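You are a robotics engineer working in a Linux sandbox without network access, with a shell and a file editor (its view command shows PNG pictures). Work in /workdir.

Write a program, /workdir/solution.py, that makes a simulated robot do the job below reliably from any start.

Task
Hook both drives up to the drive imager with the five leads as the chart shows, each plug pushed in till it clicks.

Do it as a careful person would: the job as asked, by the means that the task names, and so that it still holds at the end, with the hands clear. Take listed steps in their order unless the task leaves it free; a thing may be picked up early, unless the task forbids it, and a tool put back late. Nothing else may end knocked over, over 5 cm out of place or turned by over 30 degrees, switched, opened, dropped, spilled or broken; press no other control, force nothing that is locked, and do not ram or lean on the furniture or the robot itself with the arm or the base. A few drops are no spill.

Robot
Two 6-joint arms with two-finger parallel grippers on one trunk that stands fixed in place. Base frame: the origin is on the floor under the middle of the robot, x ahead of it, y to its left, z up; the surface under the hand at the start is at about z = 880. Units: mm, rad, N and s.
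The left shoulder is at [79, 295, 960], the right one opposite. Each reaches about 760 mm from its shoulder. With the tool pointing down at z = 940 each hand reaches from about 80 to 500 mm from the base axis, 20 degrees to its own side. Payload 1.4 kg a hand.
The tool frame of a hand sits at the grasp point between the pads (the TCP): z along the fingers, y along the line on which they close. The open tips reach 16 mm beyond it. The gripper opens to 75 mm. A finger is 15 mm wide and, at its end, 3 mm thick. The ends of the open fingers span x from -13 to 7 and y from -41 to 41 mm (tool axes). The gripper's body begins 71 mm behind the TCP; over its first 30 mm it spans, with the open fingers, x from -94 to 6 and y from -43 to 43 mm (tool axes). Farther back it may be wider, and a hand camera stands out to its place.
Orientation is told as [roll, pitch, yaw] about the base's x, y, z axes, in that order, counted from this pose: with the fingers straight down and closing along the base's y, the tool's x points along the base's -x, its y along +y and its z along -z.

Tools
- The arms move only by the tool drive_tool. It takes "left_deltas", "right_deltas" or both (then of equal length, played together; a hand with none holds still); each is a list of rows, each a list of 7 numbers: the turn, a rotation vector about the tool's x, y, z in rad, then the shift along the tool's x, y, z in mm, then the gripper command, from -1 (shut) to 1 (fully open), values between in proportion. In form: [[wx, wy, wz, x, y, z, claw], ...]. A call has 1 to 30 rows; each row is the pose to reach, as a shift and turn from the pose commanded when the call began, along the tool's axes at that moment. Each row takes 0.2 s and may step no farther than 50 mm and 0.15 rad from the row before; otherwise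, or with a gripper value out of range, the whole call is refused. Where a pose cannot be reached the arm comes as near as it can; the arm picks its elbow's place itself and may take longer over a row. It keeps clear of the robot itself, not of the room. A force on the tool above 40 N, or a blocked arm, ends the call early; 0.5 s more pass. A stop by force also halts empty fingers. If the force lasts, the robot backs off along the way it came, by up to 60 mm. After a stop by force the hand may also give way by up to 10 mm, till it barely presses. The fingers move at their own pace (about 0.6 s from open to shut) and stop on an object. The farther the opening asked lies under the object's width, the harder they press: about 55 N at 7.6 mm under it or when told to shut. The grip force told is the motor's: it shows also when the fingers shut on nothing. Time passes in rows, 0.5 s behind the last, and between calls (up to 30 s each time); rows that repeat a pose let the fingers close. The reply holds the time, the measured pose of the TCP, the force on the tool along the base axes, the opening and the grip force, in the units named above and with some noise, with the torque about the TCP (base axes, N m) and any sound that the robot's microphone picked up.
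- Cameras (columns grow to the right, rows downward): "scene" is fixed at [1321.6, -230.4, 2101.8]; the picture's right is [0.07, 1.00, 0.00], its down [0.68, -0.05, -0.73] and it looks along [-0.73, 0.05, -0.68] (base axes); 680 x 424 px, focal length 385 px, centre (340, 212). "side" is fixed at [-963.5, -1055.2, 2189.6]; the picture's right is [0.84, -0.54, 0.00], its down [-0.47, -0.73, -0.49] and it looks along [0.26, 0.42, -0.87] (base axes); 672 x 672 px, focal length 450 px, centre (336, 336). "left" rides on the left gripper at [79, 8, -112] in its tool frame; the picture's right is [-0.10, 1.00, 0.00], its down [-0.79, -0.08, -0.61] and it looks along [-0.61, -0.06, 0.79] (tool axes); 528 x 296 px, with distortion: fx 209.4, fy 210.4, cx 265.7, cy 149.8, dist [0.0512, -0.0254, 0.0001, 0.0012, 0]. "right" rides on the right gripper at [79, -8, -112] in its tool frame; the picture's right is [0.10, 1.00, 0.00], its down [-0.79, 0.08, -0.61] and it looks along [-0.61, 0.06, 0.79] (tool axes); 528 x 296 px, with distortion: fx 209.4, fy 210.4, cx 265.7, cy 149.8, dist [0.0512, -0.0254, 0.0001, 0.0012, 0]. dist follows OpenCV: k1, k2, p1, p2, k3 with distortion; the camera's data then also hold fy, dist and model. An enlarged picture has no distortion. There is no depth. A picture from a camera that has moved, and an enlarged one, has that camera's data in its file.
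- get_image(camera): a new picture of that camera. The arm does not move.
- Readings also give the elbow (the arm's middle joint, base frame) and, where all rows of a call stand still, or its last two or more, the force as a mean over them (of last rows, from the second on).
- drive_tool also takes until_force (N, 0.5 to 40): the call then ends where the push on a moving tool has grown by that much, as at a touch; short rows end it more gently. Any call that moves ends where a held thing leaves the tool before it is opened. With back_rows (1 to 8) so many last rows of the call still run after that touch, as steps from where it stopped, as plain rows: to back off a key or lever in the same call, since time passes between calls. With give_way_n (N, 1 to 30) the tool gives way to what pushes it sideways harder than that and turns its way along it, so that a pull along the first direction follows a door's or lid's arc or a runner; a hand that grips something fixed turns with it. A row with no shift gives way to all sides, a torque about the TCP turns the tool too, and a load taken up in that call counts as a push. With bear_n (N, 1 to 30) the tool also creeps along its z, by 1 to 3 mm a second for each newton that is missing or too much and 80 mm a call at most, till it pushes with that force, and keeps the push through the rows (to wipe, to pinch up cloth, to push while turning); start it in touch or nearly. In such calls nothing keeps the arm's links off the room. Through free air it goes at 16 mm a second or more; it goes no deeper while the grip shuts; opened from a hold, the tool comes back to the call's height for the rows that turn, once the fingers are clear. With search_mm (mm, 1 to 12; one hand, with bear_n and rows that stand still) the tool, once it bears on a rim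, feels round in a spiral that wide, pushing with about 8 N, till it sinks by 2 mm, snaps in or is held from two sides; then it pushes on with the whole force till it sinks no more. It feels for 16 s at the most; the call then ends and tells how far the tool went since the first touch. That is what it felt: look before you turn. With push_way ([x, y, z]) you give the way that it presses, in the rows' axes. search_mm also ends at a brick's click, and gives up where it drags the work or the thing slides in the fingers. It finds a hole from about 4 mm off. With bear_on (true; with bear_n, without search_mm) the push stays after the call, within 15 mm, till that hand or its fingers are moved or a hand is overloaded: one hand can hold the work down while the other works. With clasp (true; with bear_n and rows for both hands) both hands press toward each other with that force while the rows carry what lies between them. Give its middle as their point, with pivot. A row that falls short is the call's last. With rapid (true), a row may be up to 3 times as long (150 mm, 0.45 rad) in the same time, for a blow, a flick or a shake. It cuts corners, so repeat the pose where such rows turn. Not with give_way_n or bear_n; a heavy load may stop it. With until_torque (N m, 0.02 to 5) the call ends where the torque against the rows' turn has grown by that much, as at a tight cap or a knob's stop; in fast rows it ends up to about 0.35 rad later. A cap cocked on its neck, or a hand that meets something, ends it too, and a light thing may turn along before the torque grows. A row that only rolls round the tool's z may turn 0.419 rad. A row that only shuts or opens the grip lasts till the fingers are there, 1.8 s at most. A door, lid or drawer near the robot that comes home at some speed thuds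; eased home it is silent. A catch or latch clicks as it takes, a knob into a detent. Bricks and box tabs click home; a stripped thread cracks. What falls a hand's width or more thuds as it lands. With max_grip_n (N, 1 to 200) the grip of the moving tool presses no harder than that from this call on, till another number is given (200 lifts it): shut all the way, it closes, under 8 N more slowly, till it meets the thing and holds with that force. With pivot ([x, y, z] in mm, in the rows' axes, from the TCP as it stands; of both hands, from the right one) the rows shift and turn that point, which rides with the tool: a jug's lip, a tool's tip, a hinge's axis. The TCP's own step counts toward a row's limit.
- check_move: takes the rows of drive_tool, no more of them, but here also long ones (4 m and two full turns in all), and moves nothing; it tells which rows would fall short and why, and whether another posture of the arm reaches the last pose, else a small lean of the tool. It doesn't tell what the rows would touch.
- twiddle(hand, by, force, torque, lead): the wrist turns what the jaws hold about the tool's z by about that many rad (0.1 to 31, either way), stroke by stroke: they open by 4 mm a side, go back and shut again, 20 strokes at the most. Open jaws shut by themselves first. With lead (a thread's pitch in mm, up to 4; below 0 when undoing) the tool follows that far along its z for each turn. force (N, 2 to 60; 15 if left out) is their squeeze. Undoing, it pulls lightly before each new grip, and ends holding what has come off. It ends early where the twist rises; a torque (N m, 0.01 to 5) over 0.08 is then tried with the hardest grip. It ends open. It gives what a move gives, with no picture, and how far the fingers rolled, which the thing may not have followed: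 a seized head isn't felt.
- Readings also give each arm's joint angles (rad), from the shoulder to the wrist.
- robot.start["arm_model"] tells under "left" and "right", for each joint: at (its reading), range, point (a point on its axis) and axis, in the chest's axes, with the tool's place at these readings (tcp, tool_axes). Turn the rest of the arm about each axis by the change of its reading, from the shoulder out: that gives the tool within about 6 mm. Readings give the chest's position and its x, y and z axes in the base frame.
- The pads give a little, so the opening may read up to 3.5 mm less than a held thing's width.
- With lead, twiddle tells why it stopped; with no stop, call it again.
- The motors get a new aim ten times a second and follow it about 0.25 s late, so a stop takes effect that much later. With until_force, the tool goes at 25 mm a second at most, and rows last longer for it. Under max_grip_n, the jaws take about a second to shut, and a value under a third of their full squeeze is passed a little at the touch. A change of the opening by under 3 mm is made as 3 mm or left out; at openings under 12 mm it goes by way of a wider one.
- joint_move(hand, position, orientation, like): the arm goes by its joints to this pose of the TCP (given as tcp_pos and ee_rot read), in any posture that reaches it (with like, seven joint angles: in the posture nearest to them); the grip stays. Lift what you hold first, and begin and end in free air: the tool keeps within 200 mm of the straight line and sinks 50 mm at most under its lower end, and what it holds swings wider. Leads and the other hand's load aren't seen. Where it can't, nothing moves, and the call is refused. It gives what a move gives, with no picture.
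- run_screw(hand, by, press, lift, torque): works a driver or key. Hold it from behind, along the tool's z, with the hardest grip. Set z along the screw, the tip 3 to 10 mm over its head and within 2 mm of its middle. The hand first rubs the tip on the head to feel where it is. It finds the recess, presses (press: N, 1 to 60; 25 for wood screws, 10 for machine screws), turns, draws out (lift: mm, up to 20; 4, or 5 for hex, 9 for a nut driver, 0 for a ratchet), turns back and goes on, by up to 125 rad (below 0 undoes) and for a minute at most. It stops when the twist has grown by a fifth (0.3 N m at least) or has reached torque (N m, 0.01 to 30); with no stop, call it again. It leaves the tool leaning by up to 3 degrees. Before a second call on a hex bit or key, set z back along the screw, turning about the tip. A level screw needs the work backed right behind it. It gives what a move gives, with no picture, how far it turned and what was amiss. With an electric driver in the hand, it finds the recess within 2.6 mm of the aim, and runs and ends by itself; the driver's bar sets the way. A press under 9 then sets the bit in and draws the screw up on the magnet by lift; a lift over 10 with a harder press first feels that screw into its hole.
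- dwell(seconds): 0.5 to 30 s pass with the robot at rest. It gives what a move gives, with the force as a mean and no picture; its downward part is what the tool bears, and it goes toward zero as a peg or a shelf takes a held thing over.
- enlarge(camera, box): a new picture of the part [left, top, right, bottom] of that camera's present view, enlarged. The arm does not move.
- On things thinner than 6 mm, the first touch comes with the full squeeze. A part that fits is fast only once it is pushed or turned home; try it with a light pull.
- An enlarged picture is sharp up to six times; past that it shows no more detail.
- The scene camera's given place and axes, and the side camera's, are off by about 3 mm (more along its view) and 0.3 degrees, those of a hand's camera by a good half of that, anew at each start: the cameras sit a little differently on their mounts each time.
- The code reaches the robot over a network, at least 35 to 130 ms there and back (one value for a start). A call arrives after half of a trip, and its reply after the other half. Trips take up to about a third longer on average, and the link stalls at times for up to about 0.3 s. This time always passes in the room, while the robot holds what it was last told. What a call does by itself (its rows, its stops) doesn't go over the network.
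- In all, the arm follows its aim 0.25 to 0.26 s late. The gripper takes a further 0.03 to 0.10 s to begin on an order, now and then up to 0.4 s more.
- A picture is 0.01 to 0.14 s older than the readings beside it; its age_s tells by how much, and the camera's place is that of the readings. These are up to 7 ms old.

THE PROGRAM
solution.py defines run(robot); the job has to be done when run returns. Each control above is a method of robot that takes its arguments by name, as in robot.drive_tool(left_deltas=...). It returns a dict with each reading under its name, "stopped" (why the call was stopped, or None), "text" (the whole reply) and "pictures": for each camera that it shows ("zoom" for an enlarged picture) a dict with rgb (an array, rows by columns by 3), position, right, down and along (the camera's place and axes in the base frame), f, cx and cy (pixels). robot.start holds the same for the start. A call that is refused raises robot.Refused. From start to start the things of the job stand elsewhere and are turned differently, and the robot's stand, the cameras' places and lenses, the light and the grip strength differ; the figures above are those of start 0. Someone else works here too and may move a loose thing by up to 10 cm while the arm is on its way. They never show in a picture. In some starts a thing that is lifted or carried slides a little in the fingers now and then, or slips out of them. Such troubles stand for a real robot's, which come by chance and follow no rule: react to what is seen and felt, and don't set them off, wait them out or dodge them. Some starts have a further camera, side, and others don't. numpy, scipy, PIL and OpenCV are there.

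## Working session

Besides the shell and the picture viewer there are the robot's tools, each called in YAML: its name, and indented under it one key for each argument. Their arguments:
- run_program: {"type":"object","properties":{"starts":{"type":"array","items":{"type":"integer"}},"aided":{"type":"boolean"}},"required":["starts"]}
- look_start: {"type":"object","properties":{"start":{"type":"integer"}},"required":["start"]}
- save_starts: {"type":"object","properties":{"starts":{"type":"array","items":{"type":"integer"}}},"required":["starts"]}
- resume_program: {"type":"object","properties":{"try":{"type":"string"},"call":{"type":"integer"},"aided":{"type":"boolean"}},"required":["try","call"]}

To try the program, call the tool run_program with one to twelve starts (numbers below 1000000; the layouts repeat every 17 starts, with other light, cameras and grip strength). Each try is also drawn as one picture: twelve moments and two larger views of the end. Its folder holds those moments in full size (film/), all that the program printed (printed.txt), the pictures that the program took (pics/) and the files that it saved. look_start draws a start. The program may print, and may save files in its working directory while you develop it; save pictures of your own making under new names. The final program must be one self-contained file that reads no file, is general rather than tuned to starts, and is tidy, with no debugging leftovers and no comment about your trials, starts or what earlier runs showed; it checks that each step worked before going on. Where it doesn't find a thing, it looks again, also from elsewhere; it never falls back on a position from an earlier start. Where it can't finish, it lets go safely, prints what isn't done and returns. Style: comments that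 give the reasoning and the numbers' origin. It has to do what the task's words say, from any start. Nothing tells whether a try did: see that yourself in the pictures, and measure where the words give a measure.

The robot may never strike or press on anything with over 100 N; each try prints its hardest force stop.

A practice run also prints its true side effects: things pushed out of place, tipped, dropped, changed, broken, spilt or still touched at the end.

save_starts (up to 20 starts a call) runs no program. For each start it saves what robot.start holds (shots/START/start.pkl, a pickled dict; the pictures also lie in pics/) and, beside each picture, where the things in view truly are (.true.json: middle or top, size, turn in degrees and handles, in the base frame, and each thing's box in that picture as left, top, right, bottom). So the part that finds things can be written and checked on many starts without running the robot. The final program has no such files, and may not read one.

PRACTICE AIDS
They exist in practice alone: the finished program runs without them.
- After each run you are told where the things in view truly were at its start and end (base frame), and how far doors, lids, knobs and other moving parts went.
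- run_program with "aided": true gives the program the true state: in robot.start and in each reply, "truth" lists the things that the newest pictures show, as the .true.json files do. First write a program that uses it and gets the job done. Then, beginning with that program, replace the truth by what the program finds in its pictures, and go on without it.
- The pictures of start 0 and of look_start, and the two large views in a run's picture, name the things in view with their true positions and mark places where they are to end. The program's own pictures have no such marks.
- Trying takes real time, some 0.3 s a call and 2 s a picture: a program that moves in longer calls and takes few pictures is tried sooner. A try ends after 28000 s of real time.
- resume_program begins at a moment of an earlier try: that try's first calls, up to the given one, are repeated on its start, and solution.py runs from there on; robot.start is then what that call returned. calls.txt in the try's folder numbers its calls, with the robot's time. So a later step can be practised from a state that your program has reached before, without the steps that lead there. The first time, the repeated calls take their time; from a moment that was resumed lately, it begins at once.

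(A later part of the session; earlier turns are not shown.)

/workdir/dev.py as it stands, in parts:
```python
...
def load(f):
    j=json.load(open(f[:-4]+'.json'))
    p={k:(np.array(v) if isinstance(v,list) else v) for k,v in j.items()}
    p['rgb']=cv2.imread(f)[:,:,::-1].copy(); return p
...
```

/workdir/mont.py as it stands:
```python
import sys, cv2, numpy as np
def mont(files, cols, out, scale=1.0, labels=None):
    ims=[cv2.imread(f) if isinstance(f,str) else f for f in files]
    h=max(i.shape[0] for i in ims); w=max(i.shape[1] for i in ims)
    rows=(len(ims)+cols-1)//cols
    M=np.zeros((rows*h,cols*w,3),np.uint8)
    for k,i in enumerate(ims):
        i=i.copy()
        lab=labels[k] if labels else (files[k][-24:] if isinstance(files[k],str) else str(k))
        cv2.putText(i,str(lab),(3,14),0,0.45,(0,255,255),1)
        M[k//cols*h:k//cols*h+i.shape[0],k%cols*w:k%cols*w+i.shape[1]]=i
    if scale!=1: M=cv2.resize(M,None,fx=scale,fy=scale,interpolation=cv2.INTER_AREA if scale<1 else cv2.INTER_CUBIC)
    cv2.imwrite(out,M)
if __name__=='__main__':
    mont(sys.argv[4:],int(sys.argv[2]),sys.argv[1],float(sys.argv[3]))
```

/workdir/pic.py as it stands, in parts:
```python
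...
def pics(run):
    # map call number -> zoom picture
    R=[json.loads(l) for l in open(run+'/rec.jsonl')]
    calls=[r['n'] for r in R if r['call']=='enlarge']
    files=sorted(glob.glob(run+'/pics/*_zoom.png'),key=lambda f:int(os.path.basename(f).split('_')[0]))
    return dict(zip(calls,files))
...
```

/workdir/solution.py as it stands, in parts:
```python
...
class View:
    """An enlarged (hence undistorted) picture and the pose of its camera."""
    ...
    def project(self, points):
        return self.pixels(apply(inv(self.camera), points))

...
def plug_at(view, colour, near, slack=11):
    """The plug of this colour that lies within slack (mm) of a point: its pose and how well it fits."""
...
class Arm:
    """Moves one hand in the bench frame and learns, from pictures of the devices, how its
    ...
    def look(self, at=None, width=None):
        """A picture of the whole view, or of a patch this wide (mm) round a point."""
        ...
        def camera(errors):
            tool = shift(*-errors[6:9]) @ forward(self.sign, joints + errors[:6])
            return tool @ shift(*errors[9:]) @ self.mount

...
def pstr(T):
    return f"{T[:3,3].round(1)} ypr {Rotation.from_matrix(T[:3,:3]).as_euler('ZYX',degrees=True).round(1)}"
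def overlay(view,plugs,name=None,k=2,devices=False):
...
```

```bash
cd /workdir; cat src/e_job.py src/dbg.py; cat lg.sh lg2.sh lg3.sh st.py pic.py; ls runs | tail -20
```

```text
# ---------------------------------------------------------------- the job

# The chart's five leads, each with its left socket first. A cord that is in stands out as an arch,
# under which no loose plug may slide. So the leads overlap in turn from the middle outward, and
# each one waits on the outer side of those before it.
CHART = [("green", "source serial", "imager source serial"),
         ("red", "source data", "imager source data"),
         ("yellow", "source power", "imager source power"),
         ("yellow", "imager target power", "target power"),
         ("blue", "imager target data", "target data")]
BOOT_X = -2 * HALF_BODY - BOOT_LENGTH       # where the cord leaves a plug that is home
SPAN = 175.0          # a plug that lies farther to the side of its fellow is drawn along by the stiff cord
CARRY_COST = 150.0    # what one more carry counts as in choosing where to lay a lead


class Link:
    """A line of the chart."""

    def __init__(self, colour, *names):
        self.colour, self.kind, self.names = colour, KIND[colour], names
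        self.sockets = [SOCKETS[name] for name in names]
        self.open = list(self.sockets)
        self.middle = np.mean(self.sockets)
        self.zone = self.sockets[1] - 25, self.sockets[0] + 25     # what its cord takes up once it is in
        self.sites = []                                            # where its lead has been laid down

    def overlap(self, low, high):
        return max(0, min(high, self.zone[1]) - max(low, self.zone[0]))

    def leaves_clear(self, socket, y, others):
        """Whether a plug that lies at y stays clear of these links' cords when its fellow goes into this socket."""
        ends, half = socket + np.clip(y - socket, -SPAN, SPAN), WIDTH[self.kind] / 2
        return not any(other.overlap(ends - half, ends + half) for other in others)


class Job:
    def __init__(self, robot):
        self.arms = [Arm(robot, "left"), Arm(robot, "right")]
        self.links = [Link(*line) for line in CHART]
        self.plan, self.loose = None, []
        self.avoid = []                 # places where a grip on a cord has failed

    def seated(self):
        return [plug_solid(seat_of(y), link.kind, 1.5) for link in self.links for y in link.sockets if y not in link.open]

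    def arm_for(self, y):
        return self.arms[0 if y > 0 else 1]

    def use(self, arm):
        for other in self.arms:
            if other is not arm:
                other.park()
        return arm

    def look_at(self, *patches):
        for x, y in patches:
            self.use(self.arm_for(y)).look_over(self.plan, x, y)
        colours = {link.colour for link in self.links if link.open}
        self.loose = [lead for colour in sorted(colours) for lead in self.plan.loose(colour)]
        show(self)  #dbg

    def lead_for(self, link):
        """The loose lead that serves this link: of its colour, and nearer to it than to the other such link."""
        def distance(lead, to):
            return np.hypot(lead.middle[0], lead.middle[1] - to.middle)

        rivals = [other for other in self.links if other.colour == link.colour and other.open]
        leads = [lead for lead in self.loose if lead.colour == link.colour]
        if len(leads) < len(rivals):
            leads = [lead for lead in leads if min(rivals, key=lambda to: distance(lead, to)) is link]
        return min(leads, key=lambda lead: distance(lead, link), default=None)

    def survey(self, link):
        """Look till the link's lead is found: in front of the devices, then beside and behind them."""
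        side = np.sign(link.middle)
        front = [(-130, 200 * side), (-130, -200 * side)]
        rounds = [[(-130, link.middle)], front] if len(link.open) == 1 else [front[::-1]]
        rounds += [[(130, 350 * side)], [(-60, 400 * side), (-130, 30 * side)], [(130, -350 * side)],
                   [(170, 250 * side), (170, -250 * side)]]
        self.plan = Plan(self.seated())
        for count, patches in enumerate(rounds):
            self.look_at(*patches)
            lead = self.lead_for(link)
            whole = lead and (len(link.open) == 1 or len(lead.plugs) == 2 and len(lead.cords[0]) * STRIDE > 200)
            if whole or lead and count >= 2:
                return lead
        return None

    def in_the_way(self, link, lead):
        """The loose lead to move first, if any: one that lies on this or before its sockets, or
        the one that lies on that."""
        others = [other for other in self.loose if other is not lead]
        blocking = [other for other in others if self.plan.lies_on(other, lead)]
        blocking += [other for other in others if other.lies_in((-170, 0), link.zone)]
        if not blocking:
            return None
        return next((other for other in self.loose if other is not blocking[0] and self.plan.lies_on(other, blocking[0])),
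                    blocking[0])

    def link_for(self, lead, serving):
        if lead is self.lead_for(serving):
            return serving
        links = [link for link in self.links if link.colour == lead.colour and link.open]
        return min(links, key=lambda link: (link is serving, abs(link.middle - lead.middle[1])))

    def sites(self, lead, serving, waiting):
        """The places along the bench's front for this lead, the best first: each with how bad it is,
        and the loose leads that lie there. waiting holds the leads that wait for this one to be
        moved, each with the place that it is meant for."""
        link = self.link_for(lead, serving)
        before = [other for other in self.links if other is not link and (
            other is serving or len(other.open) < 2 or self.links.index(other) < self.links.index(link))]
        sites = []
        for y in np.arange(UPSTAND_Y + 110, 420, 6):
            spans = [way * (y - socket) + LAID_HALF for socket, way in zip(link.sockets, (-1, 1))
                     if way * (y - socket) > 0 and link.leaves_clear(socket, y + way * LAID_HALF, before)]
            cost = 0.1 * abs(y - link.middle) + (0.3 * max(0, min(spans) - SPAN) if spans else 2 * CARRY_COST)
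            cost += 8 * sum(other.overlap(y - LAID_HALF - 20, y + LAID_HALF + 20) for other in before)
            cost += 8 * sum(max(0, 2 * LAID_HALF + 24 - abs(y - place)) for _, place in waiting)
            cost += 40 * sum(abs(y - place) < 10 for place in link.sites)
            strands = [(x, y + side * LAID_HALF) for x in range(-230, -20, 15) for side in (-1, -0.3, 0.3, 1)]
            gaps = {other: other.gap_to(strands).min() for other in self.loose if other is not lead}
            there = [other for other, gap in gaps.items() if gap < 18]
            cost += sum(min(0.4 * max(0, 36 - gap) ** 2, CARRY_COST) for gap in gaps.values())
            if not any(other in there for other, _ in waiting):
                sites.append((cost, y, there))
        return sorted(sites, key=lambda site: site[0])

    def move_lead(self, lead, serving, waiting=()):
        """Carry a lead toward its sockets, or out of the way of the link that is being served; if its
        best place is taken, carry the lead that lies there instead. False if nothing can be carried."""
        sites, options = self.sites(lead, serving, waiting), []
        for grip in [grip for arm in self.arms for grip in cord_grips(arm, lead, self.plan, self.avoid)]:
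            chosen = []
            for cost, y, there in sites:
                if len(chosen) < 4 and all(abs(y - other) > 50 for other in chosen):
                    path = grip.lay_path(y)
                    if all(grip.arm.slack(T) > -0.02 and lean_of(T) < 0.75 for T in path):
                        chosen.append(y)
                        options.append((cost + grip.cost + 40 * lean_of(path[1]), grip, y, there))
        barred = set()
        for cost, grip, y, there in sorted(options, key=lambda option: option[0]):
            if grip in barred or barred.intersection(there):
                continue
            if there:
                log(" site", y, "for", lead.colour, "taken by", there[0].colour, round(cost))  #dbg
                if self.move_lead(there[0], serving, (*waiting, (lead, y))):
                    return True
                barred.add(there[0])
            elif not self.use(grip.arm).free_of_itself(shift(z=130) @ grip.tool, grip.tool):
                barred.add(grip)
            elif grip.arm.free_of_itself(*grip.lay_path(y)):
                log("CARRY", lead.colour, lead.middle, "by", grip.arm.side, "at", grip.point, "longer", grip.longer, "lean", round(lean_of(grip.tool), 2), "to", y, "cost", round(grip.cost), round(cost))  #dbg
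                if carry(lead, grip, y):
                    self.link_for(lead, serving).sites.append(y)
                else:
                    log("  CARRY FAILED")  #dbg
                    self.avoid.append(grip.point)
                return True
        log("NO CARRY", lead.colour, lead.middle, len(options))  #dbg
        return False

    def free_plug(self, lead):
        """Draw a lead's one loose plug into the open. False if its cord can't be taken."""
        grips = [grip for arm in self.arms for grip in cord_grips(arm, lead, self.plan, self.avoid, along=70)]
        for grip in sorted(grips, key=lambda grip: grip.cost):
            end = draw_path(grip)
            if (grip.arm.slack(end) > -0.02 and keeps_clear(self.plan.heights(), end, 30)
                    and self.use(grip.arm).free_of_itself(shift(z=130) @ grip.tool, grip.tool, end)):
                log("DRAW", lead.colour, grip.arm.side, grip.point, end[:3, 3])  #dbg
                draw_out(lead, grip)
                self.avoid.append(grip.point)
                return True
        return False

    def way_in(self, link, plug, y, heights):
        """An arm and a tilt with which this plug can go straight into the socket at y, if any."""
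        if lies_flat(plug):
            for arm in sorted(self.arms, key=lambda arm: arm is not self.arm_for(y + plug[1, 3])):
                tilt = tilt_for(arm, plug, link.kind, y, heights)
                if tilt is not None:
                    return arm, tilt
        return None

    def arches(self, link):
        """The other links that have a plug in."""
        return [other for other in self.links if other is not link and len(other.open) < 2]

    def has_room(self, link, plug, clearance):
        """Whether no other cord runs over this plug or where the fingers go."""
        half = WIDTH[link.kind] / 2
        return read_plan(clearance, apply(plug, block((-18, -8, 2), (-half - 3, 0, half + 3), (0,)))).min() > 4

    def first_plug(self, link, lead):
        """Which plug of a loose lead can go straight into which socket, if any, and by which arm and tilt."""
        heights, clearance = self.plan.heights(), self.plan.clearance(lead)
        plugs = sorted(lead.plugs, key=lambda plug: -plug[1, 3])
        if len(plugs) < 2 or not all(lies_flat(plug) and abs(heading(plug)) < 0.9 for plug in plugs):
            return None
        options = []
        for first, other, y, way in ((*plugs, link.open[0], -1), (*plugs[::-1], link.open[1], 1)):
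            # The plug that stays must end neither under the first one nor among other cords.
            span = way * (other[1, 3] - y)
            if (32 < span < 390 and other[0, 3] < -30 and self.has_room(link, first, clearance)
                    and link.leaves_clear(y, other[1, 3], self.arches(link))
                    and not any(rest.lies_in((-170, 0), sorted((y, other[1, 3]))) for rest in self.loose if rest is not lead)):
                way_in = self.way_in(link, first, y, heights)
                if way_in:
                    options.append((span + 100 * (way_in[0] is not self.arm_for(link.middle)), first, y, *way_in))
        return min(options, key=lambda option: option[0])[1:] if options else None

    def place_plug(self, link, lead):
        """Put the one loose plug of a lead where, and as, it can be taken for its socket."""
        plug, heights, clearance = lead.plugs[0], self.plan.heights(), self.plan.clearance(lead)
        home = next(y for y in link.sockets if y not in link.open)
        width, places = across(plug, link.kind), []
        for x, y, yaw in itertools.product(range(-190, -55, 15), home + np.arange(-SPAN, SPAN + 1, 14), np.arange(-1.2, 1.3, 0.6)):
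            place = lying(x, y, yaw, link.kind)
            if (np.hypot(x - BOOT_X, y - home) < SPAN + 35 and abs(y - home) > 50 and y > UPSTAND_Y + 90
                    and (x < -165 or link.leaves_clear(home, y, self.arches(link)))
                    and read_plan(clearance, apply(place, [(-20, 0, 0), (0, 0, 0), (20, 0, 0)])).min() > WIDTH[link.kind] / 2 + 14):
                moved = np.linalg.norm((place - plug)[:2, 3]) + 30 * abs(wrap(yaw - heading(plug)))
                places.append((moved + 40 * abs(yaw) + 200 * (moved < 30), place))
        grips = [(arm, tilt, reverse) for reverse in (False, True) for tilt in (0.3, 0.55, 0.0) for arm in self.arms
                 if can_take(arm, plug_grip(plug, tilt, reverse), width, heights)]
        for _, place in sorted(places, key=lambda place: place[0]):
            if not self.way_in(link, place, link.open[0], heights):
                continue
            for (arm, *grip), roll in itertools.product(grips, (0,) if width != THICKNESS else (1, -1)):
                # A plug on its side is rolled by 55 degrees, past where it topples, and let go 14 mm up.
                tool = shift(z=14 * abs(roll)) @ place @ pose(turn("x", 0.96 * roll)) @ inv(place) @ plug_grip(place, *grip)
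                if can_take(arm, tool, width, heights) and self.use(arm).free_of_itself(plug_grip(plug, *grip), tool):
                    log("PLACE", link.colour, pstr(plug), "to", pstr(place), arm.side, grip, roll)  #dbg
                    if take_plug(arm, link.colour, plug, self.plan, *grip) is not None:
                        set_down(arm, width, tool)
                    return True
        log("NO PLACE", pstr(plug), len(grips), len(places))  #dbg
        return False

    def plug_in(self, link, plug, y, arm, tilt):
        log("PLUG", link.colour, pstr(plug), "to", y, arm.side, "tilt", tilt)  #dbg
        held = take_plug(self.use(arm), link.colour, plug, self.plan, tilt)
        if held is None:
            return
        taken, insertion = arm.tool(), Insertion(arm, link.colour, held, y, self.seated())
        if insertion.run():
            link.open.remove(y)
        log("  PUSH", "FAILED" if y in link.open else "OK", insertion.stuck)  #dbg
        if y in link.open and not insertion.stuck:
            set_down(arm, WIDTH[link.kind], taken)
            return
        let_go(arm, WIDTH[link.kind])
        if insertion.stuck:
            self.make_sure(link, y)

    def stands_out(self, link, y):
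        """How far the plug in this socket stands out of its seat; None if none is seen from two places."""
        for back in (75, 115):
            view = view_of_sockets(self.use(self.arm_for(y)), y, self.seated() + [plug_solid(seat_of(y), link.kind, 3)], back)
            out = view and in_socket(view, link.colour, y)
            if out is not None:
                return out
        return None

    def make_sure(self, link, y):
        """See whether the plug is home in this socket, and push it on if it is only part way in."""
        for tries_left in (2, 1, 0):
            out = self.stands_out(link, y)
            if out is None or out < HOME or not tries_left:
                break
            push_again(self.arm_for(y), link.colour, y, out, [s for s in self.seated() if abs(s[:, 1].mean() - y) > 5])
        home = out is not None and out < HOME
        link.open = [socket for socket in link.sockets if (not home if socket == y else socket in link.open)]

    def connect(self, link):
        misses = 0          # tries at one plug that have come to nothing: after two, the lead is shifted
        for _ in range(14):
            lead = self.survey(link) if link.open else None
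            if lead is None:
                return
            open_before = len(link.open)
            if open_before == 2:
                other = self.in_the_way(link, lead)
                step = None if other or misses >= 2 else self.first_plug(link, lead)
                acted = self.move_lead(other or lead, link) if step is None else False
                step = None if acted else step or self.first_plug(link, lead)
            else:
                plug = lead.plugs[0]
                acted = (misses >= 2 or not self.has_room(link, plug, self.plan.clearance(lead))) and self.free_plug(lead)
                way_in = None if acted else self.way_in(link, plug, link.open[0], self.plan.heights())
                step = way_in and (plug, link.open[0], *way_in)
                acted = acted or not step and (self.place_plug(link, lead) or self.free_plug(lead))
            if step:
                self.plug_in(link, *step)
            elif not acted:
                return
            misses = misses + 1 if step and len(link.open) == open_before else 0


def run(robot):
    robot = Rec(robot)  #dbg
    job = Job(robot)
    for arm in job.arms:
        arm.park()
    if all(job.use(arm).find_devices() for arm in job.arms):
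        for link in job.links:
            log("=====", link.names)  #dbg
            job.connect(link)
        for link, y in sorted(((link, y) for link in job.links for y in link.sockets), key=lambda pair: pair[1]):
            job.make_sure(link, y)
    for arm in job.arms:
        arm.park()
    log("RESULT", [link.open for link in job.links])  #dbg

import json, pickle, builtins
np.set_printoptions(suppress=True, linewidth=200, precision=2)
def log(*a):
    with open('log.txt','a') as f: builtins.print(*a,file=f)
class Rec:
    def __init__(s,robot): s.robot=robot; s.start=robot.start; s.Refused=robot.Refused; s.n=0
    def __getattr__(s,name):
        def f(**kw):
            r=getattr(s.robot,name)(**kw); s.n+=1; s.last=r
            with open('rec.jsonl','a') as fh:
                fh.write(json.dumps({'n':s.n,'call':name,'kw':kw,'r':{k:v for k,v in r.items() if k not in('pictures','text')},'text':r['text'][:300]},default=lambda o:o.tolist())+'\n')
            return r
        return f
def state(A,tag=''):
    T=A.tool(); e=Rotation.from_matrix(T[:3,:3]@DOWN).as_euler('ZYX',degrees=True)
    q=inverse(A.sign,A.read())[0]; qt=inverse(A.sign,A.told)[0]
    extra={k:v for k,v in A.reply.items() if not k.startswith(('left','right','chest','pictures','text','clock','stopped','truth','arm_model','stops so far'))}
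    log(A.robot.n,tag,A.side,T[:3,3].round(1),e.round(1),'cmd-read',(A.told-A.read())[:3,3].round(1),'dq',np.round((qt-q)*1000).astype(int),'F',A.get('wrist_force'),'M',A.get('ft_torque'),'w',A.get('width'),A.get('finger_force'),A.reply['stopped'] or '',extra or '')
def outside(robot,X,r,cams=('scene',)):
    for cam in cams:
        p=robot.start['pictures'][cam] if cam in robot.start['pictures'] else robot.get_image(camera=cam)['pictures'][cam]
        d=np.array(X,float)-p['position']; u,v=p['cx']+p['f']*(d@p['right'])/(d@p['along']), p['cy']+p['f']*(d@p['down'])/(d@p['along'])
        h=r*p['f']/np.linalg.norm(d); H,W=p['rgb'].shape[:2]
        robot.enlarge(camera=cam,box=[int(max(0,u-h)),int(max(0,v-h*H/W)),int(min(W,u+h)),int(min(H,v+h*H/W))])
def pstr(T):
    return f"{T[:3,3].round(1)} ypr {Rotation.from_matrix(T[:3,:3]).as_euler('ZYX',degrees=True).round(1)}"
def overlay(view,plugs,name=None,k=2,devices=False):
    im=cv2.resize(view.rgb[:,:,::-1].astype(np.uint8),None,fx=k,fy=k,interpolation=cv2.INTER_CUBIC)
    for colour,T,*rest in plugs:
        _,uv,_,c=plug_outline(view,T,KIND[colour])
        for p,cc in zip(uv,c): cv2.circle(im,tuple(np.clip((p*k-0.5)*8,-9e4,9e4).round().astype(int).tolist()),7,(255,255,255) if cc else (255,0,255),-1,cv2.LINE_AA,3)
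        if rest: cv2.putText(im,'%.2f'%rest[0],tuple(np.clip(view.project(T[:3,3])*k,-9e3,9e3).astype(int).tolist()),0,0.4,(255,255,0),1)
    if devices:
        for p in device_edges_in(view,view.camera,np.zeros(view.size[::-1],np.float32))[1]: cv2.circle(im,tuple(((p*k-0.5)*8).round().astype(int).tolist()),6,(0,255,0),-1,cv2.LINE_AA,3)
    if name: cv2.imwrite(name,im)
    return im
def keep(view,name):
    with open(name+'.pkl','wb') as f: pickle.dump({'rgb':view.rgb.astype(np.uint8),'f':view.f,'cx':view.centre[0],'cy':view.centre[1],'camera':view.camera,'mat':view.mat,'hidden':getattr(view,'hidden',np.zeros(1)).astype(bool)},f)
def draw_plan(P,plugs=(),cords=(),name=None,marks=()):
    im=np.zeros(P.grain.shape+(3,),np.float32); im[P.grain<3]=40; im+=P.maps['mat'][...,None]*50
    for c,bgr in (('blue',(255,90,0)),('green',(0,220,0)),('red',(0,0,255)),('yellow',(0,220,220))):
        m=P.maps[c][...,None]; im=im*(1-m)+m*np.array(bgr)
    im=im[::-1,::-1].astype(np.uint8).copy()
    def px(p): return tuple(int(round(8*a)) for a in ((GRID[0,-1,1]-p[1])/CELL,(GRID[-1,0,0]-p[0])/CELL))
    for c,T,*sh in plugs:
        w=WIDTH[KIND[c]]/2; pts=[px(p) for p in apply(T,[(-14,-w,0),(14,-w,0),(24,0,0),(14,w,0),(-14,w,0)])]
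        cv2.polylines(im,[np.array(pts)],True,(255,255,255) if abs(T[2,2])>0.8 else (255,0,255),1,cv2.LINE_AA,3)
        if sh: cv2.putText(im,'%d'%(100*sh[0]),tuple(a//8+4 for a in pts[2]),0,0.33,(255,255,255))
    for c in cords:
        for p in c: cv2.circle(im,px(p),8,(255,255,255),-1,cv2.LINE_AA,3)
    for p in marks: cv2.circle(im,px(p),40,(255,0,255),1,cv2.LINE_AA,3)
    if name: cv2.imwrite(name,im)
    return im
def show(job):
    n=job.arms[0].robot.n
    draw_plan(job.plan,[(l.colour,T) for l in job.loose for T in l.plugs],[c for l in job.loose for c in l.cords],'plan%03d.png'%n)
    log(n,'seen',' | '.join(l.colour+' '+' '.join('(%d,%d,%d%s)'%(T[0,3],T[1,3],np.degrees(heading(T)),'' if lies_flat(T) else ' SIDE') for T in l.plugs)+' %s'%[len(c)*6-6 for c in l.cords] for l in job.loose))
# compact log view
grep -v -e '^  cal ' -e 'in hand' -e 'check:' -e '^labels' $1/log.txt | sed -E 's/ +/ /g; s/\[ /[/g; s/ \]/]/g; s/ dq \[[^]]*\]//; s/ M \[[^]]*\]//; s/; the commanded pose is now the measured one//; s/ tcp \[[^]]*\]//' | cut -c1-${2:-200}
# coarse log view
sh lg.sh $1 ${2:-170} | grep -E 'seen|DRAW| site |PLUG|PLACE|CARRY|=====|PUSH|STOP|stuck|REFUSED|OUT OF|RESULT|calibrate failed|in socket' | sed -E 's/ ypr / /; s/ \[300, 300\]//g'
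# events only; 'seen' lines only for the named colour
sh lg2.sh $1 400 | grep -v 'in socket.*\[-\?0\.[0-9]* ' | awk -v c="${2:-none}" '/ seen /{n=split($0,a,"|"); s=$1; for(i=1;i<=n;i++) if(index(a[i],c)) {sub(/^[0-9]+ seen/,"",a[i]); s=s a[i]}; if(c!="none") print s; next} /PUSH OK/{next} {print}' | sed -E 's/ lean [0-9.]+//; s/stopped in row [0-9]+ //; s/\(the readings.*//; s/\.[0-9]+//g' | cut -c1-${3:-130}
import sys,glob,re,numpy as np
outs=[]
for run in sorted(glob.glob(f'runs/{sys.argv[1]}_*')):
    L=open(run+'/log.txt').read().split('\n'); s=''; cur=None
    for l in L:
        if l.startswith('PLUG'):
            m=re.match(r'PLUG (\w+).* to (-?[\d.]+) (\w+)',l); s+=f' | {m[1][0]}{int(float(m[2]))}{m[3][0].upper()}'; n=0
        elif l.startswith('    tip'):
            n+=1
            if n%2==0: s+='.'
        elif l.startswith('   push') and 'snap' in l: s+=l.split()[1]
        elif 'PUSH FAILED' in l: s+='X'+('s' if 'True' in l else '')
        elif l.startswith('CARRY'): s+=' | C'+l.split()[1][0]
        elif 'CARRY FAILED' in l: s+='X'
        elif l.startswith(('DRAW','PLACE','LIFT')): s+=' | '+l.split()[0]
        elif 'left the tool' in l: s+='(slip)'
        elif 'passed its limit' in l: s+='(F)'
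        elif 'in socket' in l:
            m=re.search(r'\[\s*(-?[\d.]+).*\] ([\d.]+)$',l); outs.append((float(m[1]),float(m[2])))
        elif l.startswith(('RESULT','ERROR')): s+=' '+l
    print(run[5:],s.replace(' | ',' '))
o=np.array(outs); print('out',np.sort(o[:,0])[:14],'max',o[:,0].max(),'share',np.sort(o[:,1])[:8])
import sys,glob,json,re,os
from mont import mont
import subprocess
def pics(run):
    # map call number -> zoom picture
    R=[json.loads(l) for l in open(run+'/rec.jsonl')]
    calls=[r['n'] for r in R if r['call']=='enlarge']
    files=sorted(glob.glob(run+'/pics/*_zoom.png'),key=lambda f:int(os.path.basename(f).split('_')[0]))
    return dict(zip(calls,files))
if __name__=='__main__':
    run=sys.argv[1]; m=pics(run); fs=[]
    for a in sys.argv[4:]:
        if a.startswith('p'): fs.append(f'{run}/plan{int(a[1:]):03d}.png')
        else: fs.append(m[min(c for c in m if c>=int(a))])
    print(fs)
    subprocess.run(['python3','mont.py','v/m.png',sys.argv[2],sys.argv[3],*fs])
018_start0
018_start13
018_start3
018_start5
019_start1
019_start8
020_start1
021_start1
022_start1
022_start8
023_start1
023_start14
023_start4
023_start8
024_start0
024_start12
024_start15
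024_start3
024_start4
024_start8
```

```bash
cd /workdir; python3 st.py 024; sh lg3.sh runs/024_start0 yellow 150 | tail -70
```

```text
024_start0  Cb g177L(slip)X g3R.32 g177L.32 Cy Cy Cy Cy Cy Cy Cy Cy Cy Cy Cr r43L.26 r210L.18 y90L.26 y249L y249L DRAW y249L y249L DRAW Cy y-45R..Xs32 y-185R.32 b-92R.18 b-229R.26(F) RESULT [[], [], [249.0], [], []]
024_start12  Cy Cr Cy Cb g177L.26 g3L.32 r43L.(F)Xs Cr r43L.26 r210L..18 Cy y90L.26 y249L.32 y-45R....32 y-185R.26 b-92R..18 b-229R.26 RESULT [[], [], [], [], []]
024_start15  Cr CbX Cr CbX g3L.26 g177L.....(F)32 r43L..18 DRAW DRAW r210L.26 Cy y90L...32 y249L.26 Cy y-45R..26 y-185R..26 Cb b-92R.18 b-229R.26 RESULT [[], [], [], [], []]
024_start3  Cg Cb g3L..32 g177L.26 Cr r43L.26 r210L.26 Cy y90L...32 y249L.32 CyX Cy y-45R.(F)32 y-185R.32 b-92R.18 b-229R.18 RESULT [[], [], [], [], []]
024_start4  Cr Cy Cb g3R..18 g177L.32 Cr r43L..18 r210L.26 Cy y90L.32 y249L..26 y-185R.26 y-45R..26 b-92R.26 b-229R.18 RESULT [[], [], [], [], []]
024_start8  Cb g177L.18 g3L.32 CrX Cr r43L.18 r210L.18 Cy y90L.32 y249L.18 Cy y-45R...38 y-185R.26 b-92R..26 b-229R.Xs18. RESULT [[], [], [], [], []]
out [-6.7 -6.7 -6.6 -6.6 -2.9 -2.4 -1.4 -1.3 -1.  -1.  -0.9 -0.8 -0.7 -0.7] max 0.8 share [0.09 0.11 0.14 0.15 0.74 0.79 0.8  0.8 ]
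193 yellow (-82,296,-12) (-75,380,-10)
 site 258 for red taken by yellow 188
CARRY yellow [-79 338] by left at [-222 362] longer 150 to 354 cost 10 106
217 yellow (-78,295,-7) (-67,379,-2)
 site 258 for red taken by yellow 188
CARRY yellow [-73 337] by left at [-217 355] longer 150 to 366 cost 10 111
241 yellow (-77,314,-6) (-68,381,-11)
 site 258 for red taken by yellow 188
CARRY yellow [-73 347] by left at [-218 369] longer 150 to 354 cost 10 146
264 yellow (-76,296,-9) (-66,382,-2)
 site 258 for red taken by yellow 188
CARRY yellow [-71 339] by left at [-216 357] longer 150 to 366 cost 10 151
287 yellow (-77,312,-6) (-65,392,-3)
 site 258 for red taken by yellow 188
CARRY yellow [-71 352] by left at [-216 370] longer 150 to 378 cost 10 76
311 yellow (-77,318,-8) (-65,381,-16)
 site 258 for red taken by yellow 188
CARRY yellow [-71 350] by left at [-215 381] longer 150 to 342 cost 10 157
334 yellow (-78,284,-6) (-67,367,-1)
 site 258 for red taken by yellow 188
CARRY yellow [-72 326] by left at [-218 343] longer 150 to 378 cost 0 106
358 yellow (-76,327,-3) (-66,404,-2)
CARRY red [-60 -108] by left at [-181 -195] longer 150 to 252 cost 2 113
384 yellow (-76,328,-4) (-66,404,-2)
PLUG red [-72 206. 5] [-4 -0 0] to 43 left tilt 0
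406 yellow (-76,327,-4) [132]
PLUG red [-79 222 5] [57 0 0] to 210 left tilt 0
===== ('source power', 'imager source power')
434 yellow (-75,327,-3) (-64,404,-2)
PLUG yellow [-75. 327 5.] [-3 -1 -1] to 90 left tilt 0
455 yellow (-100,255,61) [300]
PLUG yellow [-100 255 7] [61 23 2] to 249 left tilt 0
464 yellow (-100,258,64) [300]
PLUG yellow [-100 258 8] [64 17. 2] to 249 left tilt 0
473 yellow (-99,256,62) [300]
DRAW yellow left [-146 187] [-198 166 26.]
489 yellow (-135,224,68) [300]
PLUG yellow [-135 224. 5] [68 1 2] to 249 left tilt 0
498 yellow (-137,222,66) [300]
PLUG yellow [-137 222 6] [66 26 1] to 249 left tilt 0
507 yellow (-135,223,67) [300]
DRAW yellow right [-185 140] [-234 117 27]
527
538
544
554
560 yellow (208,-254,28) (235,-303,29)
572 yellow (235,-304,29) (208,-255,28)
===== ('imager target power', 'target power')
584
589 yellow (235,-305,28) (208,-257,28)
CARRY yellow [222 -281] by right at [85 -351] longer 150 to -114 cost 0 4
615 yellow (-66,-141,2) (-74,-67,8)
PLUG yellow [-74 -67 5] [8 -0 0] to -45 right tilt 0
STOP (right hand): the arm was blocked
 stuck 2
 PUSH FAILED True
 in socket yellow -45 [-2 0 0.] [-1 -2 0] 0
665 yellow (-61,-140,-24) [300]
PLUG yellow [-62. -140 5] [-24 -0 -0] to -185 right tilt 0
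STOP (right hand): the arm was blocked
===== ('imager target data', 'target data')
695
PLUG blue [-73. -254 5] [2 -0 0] to -92 right tilt 0
716
PLUG blue [-76 -272 5] [-57 -0 -1] to -229 right tilt 0
 in socket red 43 [-1. 1 -0.] [-3 -0. -0] 0
STOP (left hand): the force on the tool passed its limit at 40 N 
STOP (left hand): the arm was blocked
RESULT [[], [], [249], [], []]
```

```bash
cd /workdir; python3 pic.py runs/024_start0 2 1 p455 461 p489 504
```

```text
['runs/024_start0/plan455.png', 'runs/024_start0/pics/511_zoom.png', 'runs/024_start0/plan489.png', 'runs/024_start0/pics/555_zoom.png']
```

View /workdir/v/m.png

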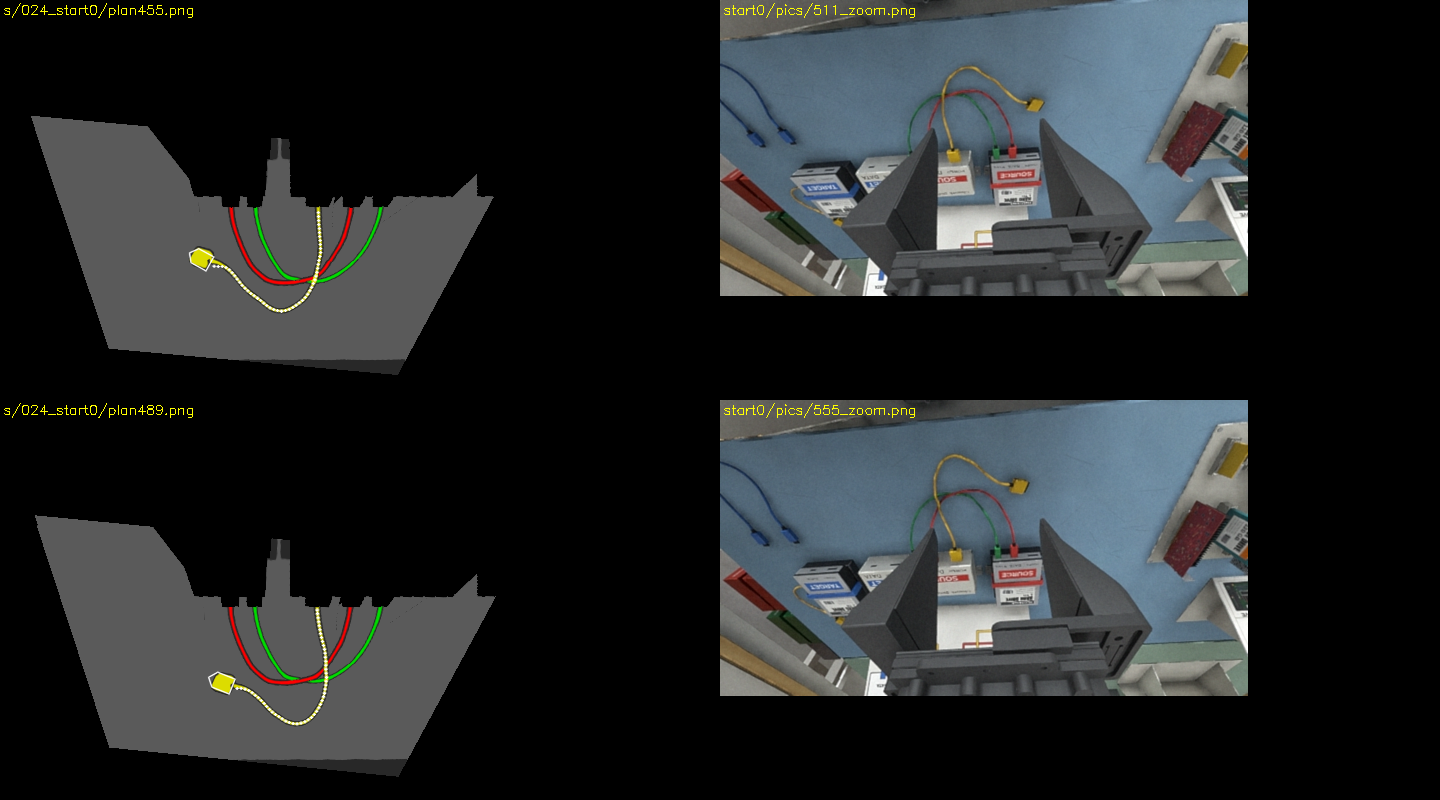

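```bash
cd /workdir; ls runs/024_start0 | head -20; ls runs/024_start0/pics | head -12; ls runs/024_start0/pics | wc -l; cat runs/024_start0/pics/511_zoom.json; ls shots | head -30; head -c 1500 runs/024_start0/rec.jsonl
```

```text
calls.txt
film
film.png
log.txt
pics
plan020.png
plan047.png
plan070.png
plan094.png
plan124.png
plan147.png
plan170.png
plan193.png
plan217.png
plan241.png
plan264.png
plan287.png
plan311.png
plan334.png
plan358.png
000_left.json
000_left.png
000_right.json
000_right.png
000_scene.json
000_scene.png
000_side.json
000_side.png
005_zoom.json
005_zoom.png
006_zoom.json
006_zoom.png
594
{"position": [196.9, 239.8, 1105.3], "right": [0.0569, 0.9984, -0.0029], "down": [0.7709, -0.0422, 0.6356], "along": [0.6344, -0.0384, -0.7721], "f": 208.1, "cx": 267.8, "cy": 150.0, "age_s": 0.098}0
1
10
11
12
13
14
15
16
2
3
4
5
6
7
8
9
{"n": 1, "call": "drive_tool", "kw": {"left_deltas": [[0.022488983953029815, -0.11704340435419816, -0.00029817005973400995, 14.569722747249955, 14.565168035592109, -32.569474345823096, 1.0], [0.03401798121572087, -0.2359368532847751, -0.0005078012714243954, 29.139445494499682, 29.13033607118416, -65.13894869164653, 1.0], [0.03447252125198501, -0.3559114789393519, -0.0006279018470206038, 43.70916824174958, 43.69550410677613, -97.70842303746974, 1.0], [0.02378608998369954, -0.4761920537843706, -0.000657570549259505, 58.278890988999365, 58.26067214236815, -130.27789738329295, 1.0], [0.0019404438391150088, -0.5959997989508017, -0.000595999997617481, 72.84861373624926, 72.82584017796023, -162.84737172911616, 1.0], [-0.02824858720522177, -0.5953971809770566, -0.0974962187880569, 76.59818652432989, 91.32320443961328, -162.82537535240692, 1.0], [-0.05843877552545954, -0.5937882172627486, -0.19438862869353177, 80.34775931241049, 109.82056870126627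, -162.8033789756979, 1.0], [-0.08862830379946098, -0.591170041088192, -0.2912673632630701, 84.09733210049129, 128.31793296291914, -162.78138259898867, 1.0], [-0.11881533516075087, -0.5875378409963121, -0.38812647103880765, 87.84690488857188, 146.8152972245722, -162.75938622227966, 1.0]]}, "r": {"stopped": null, "clock": 2.4, "left_tcp_pos": [235.0, 375.1, 1141.2], "left_ee_rot": [0.005, -0.6, 0.398], "left_wrist_force": [-0.7, -0.6, -2.9], "left_ft_torque": [0.0, -0.02, -0.03], "left_width": 75.0, "left_finger_force": 0.1, "left_joint angles
```

```bash
cd /workdir; cat > rp.py <<'EOF'
"""Replay a run's recorded replies through a given build of the program, and keep its views."""
import sys,json,pickle,glob,os,importlib.util,numpy as np,cv2
from pic import pics
def loadpic(f):
    d=json.load(open(f[:-4]+'.json')); d['rgb']=cv2.imread(f)[:,:,::-1].copy(); return d
class Done(BaseException): pass
class Fake:
    class Refused(Exception): pass
    def __init__(s,run,upto):
        s.R=[json.loads(l) for l in open(run+'/rec.jsonl')]; s.P=pics(run); s.k=0; s.upto=upto
        st=int(run.split('start')[1])
        s.start=pickle.load(open(run+'/start.pkl' if os.path.exists(run+'/start.pkl') else f'shots/{st}/start.pkl','rb'))
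    def __getattr__(s,name):
        def f(**kw):
            if s.k>=min(len(s.R),s.upto): raise Done
            r=s.R[s.k]; s.k+=1
            if r['call']!=name: print('diverged at',s.k,name,r['call']); raise Done
            out=dict(r['r'],text=r['text'])
            if name=='enlarge': out['pictures']={'zoom':loadpic(s.P[r['n']])}
            return out
        return f
if __name__=='__main__':
    run=os.path.abspath(sys.argv[1]); upto=int(sys.argv[2])
    spec=importlib.util.spec_from_file_location('S',sys.argv[3] if len(sys.argv)>3 else 'solution.py'); S=importlib.util.module_from_spec(spec); spec.loader.exec_module(S)
    fake=Fake(run,upto); os.makedirs('/tmp/rp',exist_ok=True); os.chdir('/tmp/rp'); os.system('rm -f /tmp/rp/*')
    V=[]; look=S.Arm.look
    def mylook(self,*a,**k):
        v=look(self,*a,**k); V.append((fake.k,v)); return v
    S.Arm.look=mylook
    try: S.run(fake)
    except Done: pass
    with open(run+'/views.jsonl','w') as f:
        for n,v in V: f.write(json.dumps({'n':n,'camera':v.camera.tolist(),'mat':v.mat.tolist()})+'\n')
    print('replayed',fake.k)
EOF
cp solution.py sol_024.py; cp -r src src_024; time python3 rp.py runs/024_start0 530 sol_024.py
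```

```text
replayed 530
real	2m53.236s
user	2m45.328s
sys	0m2.288s
```

```bash
cd /workdir; cat >> src/dbg.py <<'EOF'
_pending=[]; _look=Arm.look; _drive=Arm.drive
def _flush():
    with open('views.jsonl','a') as f:
        for n,v in _pending: f.write(json.dumps({'n':n,'camera':v.camera.tolist(),'mat':v.mat.tolist()})+'\n')
    _pending.clear()
def _mylook(self,*a,**k):
    v=_look(self,*a,**k); _pending.append((getattr(self.robot,'n',0),v)); return v
def _mydrive(self,*a,**k):
    _flush(); return _drive(self,*a,**k)
Arm.look=_mylook; Arm.drive=_mydrive
EOF
cat > gv.py <<'EOF'
import json,numpy as np,cv2
from pic import pics
from rp import loadpic
import solution as S
_c={}
def getview(run,n):
    if run not in _c: _c[run]=(pics(run),{(d:=json.loads(l))['n']:d for l in open(run+'/views.jsonl')})
    P,V=_c[run]; n=min(k for k in V if k>=n)
    return S.View(loadpic(P[n]),np.array(V[n]['camera']),np.array(V[n]['mat'],np.float32))
EOF
grep -n -B3 -A2 'hover' runs/024_start0/log.txt | grep -v 'cal fit' | sed -n '1,200p' | grep -E 'hover|PLUG' | cut -c1-150 | tail -24; grep enlarge runs/024_start0/calls.txt | sed -n '150,200p' | cut -c1-90 | head -5;  python3 - <<'EOF'
import json
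for l in open('/workdir/runs/024_start0/rec.jsonl'):
    r=json.loads(l)
    if 450<r['n']<512 and r['call']=='enlarge': print(r['n'],r['kw']['box'],end='; ')
EOF
```

```text
54-PLUG green [-68.4  80.1   5.7] ypr [24.6 -0.   3. ] to 177.0 left tilt 0.5
56:   hover [-69.   80.1   6.8] ypr [25.   0.   0.7] 0.8556701030927835
192-PLUG red [-72.4 206.    5.3] ypr [-4.5 -0.4  0.1] to 43 left tilt 0.5
194:   hover [-73.7 205.9   6.8] ypr [-4.5 -0.   0.6] 0.9611650485436893
212-PLUG red [-79.2 222.3   5.4] ypr [57.3  0.2  0.6] to 210.0 left tilt 0.5
214:   hover [-78.8 221.9   6.3] ypr [57.3  0.2 -0.1] 0.9607843137254902
233-PLUG yellow [-75.  327.5   5. ] ypr [-3.6 -1.2 -1.4] to 90 left tilt 0.5
235:   hover [-78.  328.8   8.7] ypr [-3.9 -0.1  0.2] 0.9848484848484849
252-PLUG yellow [-100.4  255.7    7.3] ypr [61.7 23.6  2.1] to 249.0 left tilt 0.5
254:   hover [-105.9  254.4   12.6] ypr [47.   1.  86.3] 0.2727272727272727
257-PLUG yellow [-100.4  258.2    8.5] ypr [64.3 17.   2.6] to 249.0 left tilt 0.5
259:   hover [-105.8  255.1   12.6] ypr [46.2  1.5 90.2] 0.2882882882882883
271-PLUG yellow [-135.4  224.     5.3] ypr [68.5  1.1  2.8] to 249.0 left tilt 0.5
273:   hover [-141.4  222.5    8.4] ypr [ 44.6   7.6 -12.6] 0.2972972972972973
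276-PLUG yellow [-137.7  222.7    6.8] ypr [66.2 26.2  1.4] to 249.0 left tilt 0.5
278:   hover [-132.6  234.8    5.5] ypr [67.1 -0.2  1.2] 0.140625
323-PLUG yellow [-74.4 -67.4   5.1] ypr [ 8.8 -0.7  0.7] to -45 right tilt 0.5
325:   hover [-76.7 -66.3   7.3] ypr [8.5 0.1 0. ] 0.9844961240310077
371-PLUG yellow [ -62.  -140.5    5.2] ypr [-24.5  -0.5  -0.4] to -185.0 right tilt 0.5
373:   hover [ -63.3 -139.9    7.1] ypr [-24.9  -0.   -0. ] 0.9694656488549618
395-PLUG blue [ -73.  -254.3    5.4] ypr [ 2.7 -0.3  0.2] to -92 right tilt 0.5
397:   hover [ -74.1 -253.6    7.7] ypr [ 3.   0.7 -0.4] 0.9809523809523809
414-PLUG blue [ -76.2 -272.3    5.6] ypr [-57.2  -0.3  -1.7] to -229.0 right tilt 0.5
416:   hover [ -76.6 -271.7    7.3] ypr [-57.6   0.2  -0.4] 1.0
445 761.8 s enlarge
452 771.2 s enlarge
453 771.4 s enlarge
455 772.9 s enlarge
457 777.0 s enlarge
452 [0, 0, 528, 296]; 453 [116, 5, 420, 176]; 455 [116, 5, 420, 176]; 457 [0, 0, 528, 296]; 458 [204, 57, 334, 130]; 461 [0, 0, 528, 296]; 462 [113, 6, 418, 177]; 464 [114, 6, 418, 176]; 466 [0, 0, 528, 296]; 467 [205, 59, 333, 131]; 470 [0, 0, 528, 296]; 471 [115, 5, 419, 175]; 473 [116, 4, 420, 174]; 476 [184, 67, 342, 155]; 486 [0, 0, 528, 296]; 487 [119, 7, 423, 177]; 489 [119, 7, 422, 177]; 491 [0, 0, 528, 296]; 492 [198, 60, 329, 134]; 495 [0, 0, 528, 296]; 496 [116, 6, 419, 176]; 498 [117, 6, 420, 175]; 500 [0, 0, 528, 296]; 501 [201, 55, 332, 128]; 504 [0, 0, 528, 296]; 505 [115, 5, 419, 176]; 507 [115, 6, 419, 176]; 
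```

```bash
cd /workdir; cat > t5.py <<'EOF'
from gv import *
from solution import *
ims=[]
for n,near in ((458,(-100.4,255.7,7.3)),(467,(-100.4,258.2,8.5)),(492,(-135.4,224,5.3)),(501,(-137.7,222.7,6.8)),(455,(-100.4,255.7,5.5)),(489,(-135.4,224,5.5))):
    v=getview('runs/024_start0',n)
    p,s=plug_at(v,'yellow',np.array(near))
    print(n,pstr(p),s, v.camera[:3,3])
    im=overlay(v,[('yellow',p,s)],k=1 if n not in(455,489) else 4)
    if n in (455,489):
        u=(v.project(np.array(near))*4).astype(int); im=im[u[1]-148:u[1]+148,u[0]-264:u[0]+264]
    ims.append(cv2.resize(im,(528,296)))
cv2.imwrite('v/m.png',np.vstack([np.hstack(ims[i:i+2]) for i in range(0,len(ims),2)]))
EOF
python3 t5.py
```

```text
458 [-105.9  254.3   12.7] ypr [47.   1.1 86.3] 0.3 [-167.09  143.13  111.04]
467 [-105.7  255.1   12.7] ypr [46.1  1.4 90.1] 0.2972972972972973 [-162.26  141.6   113.63]
492 [-141.7  222.     8.8] ypr [ 44.8   7.8 -12.5] 0.3063063063063063 [-190.47  105.87  105.29]
501 [-132.   234.8    5.2] ypr [66.  -0.1 -0. ] 0.15625 [-195.79  108.1   112.26]
455 [-100.5  255.7    7.3] ypr [61.6 23.6  2.6] 0.9635036496350365 [-280.81  178.56  371.98]
489 [-137.4  222.8    5.3] ypr [75.7  0.7 -0.2] 0.5686274509803921 [-281.94  176.19  372.15]
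```

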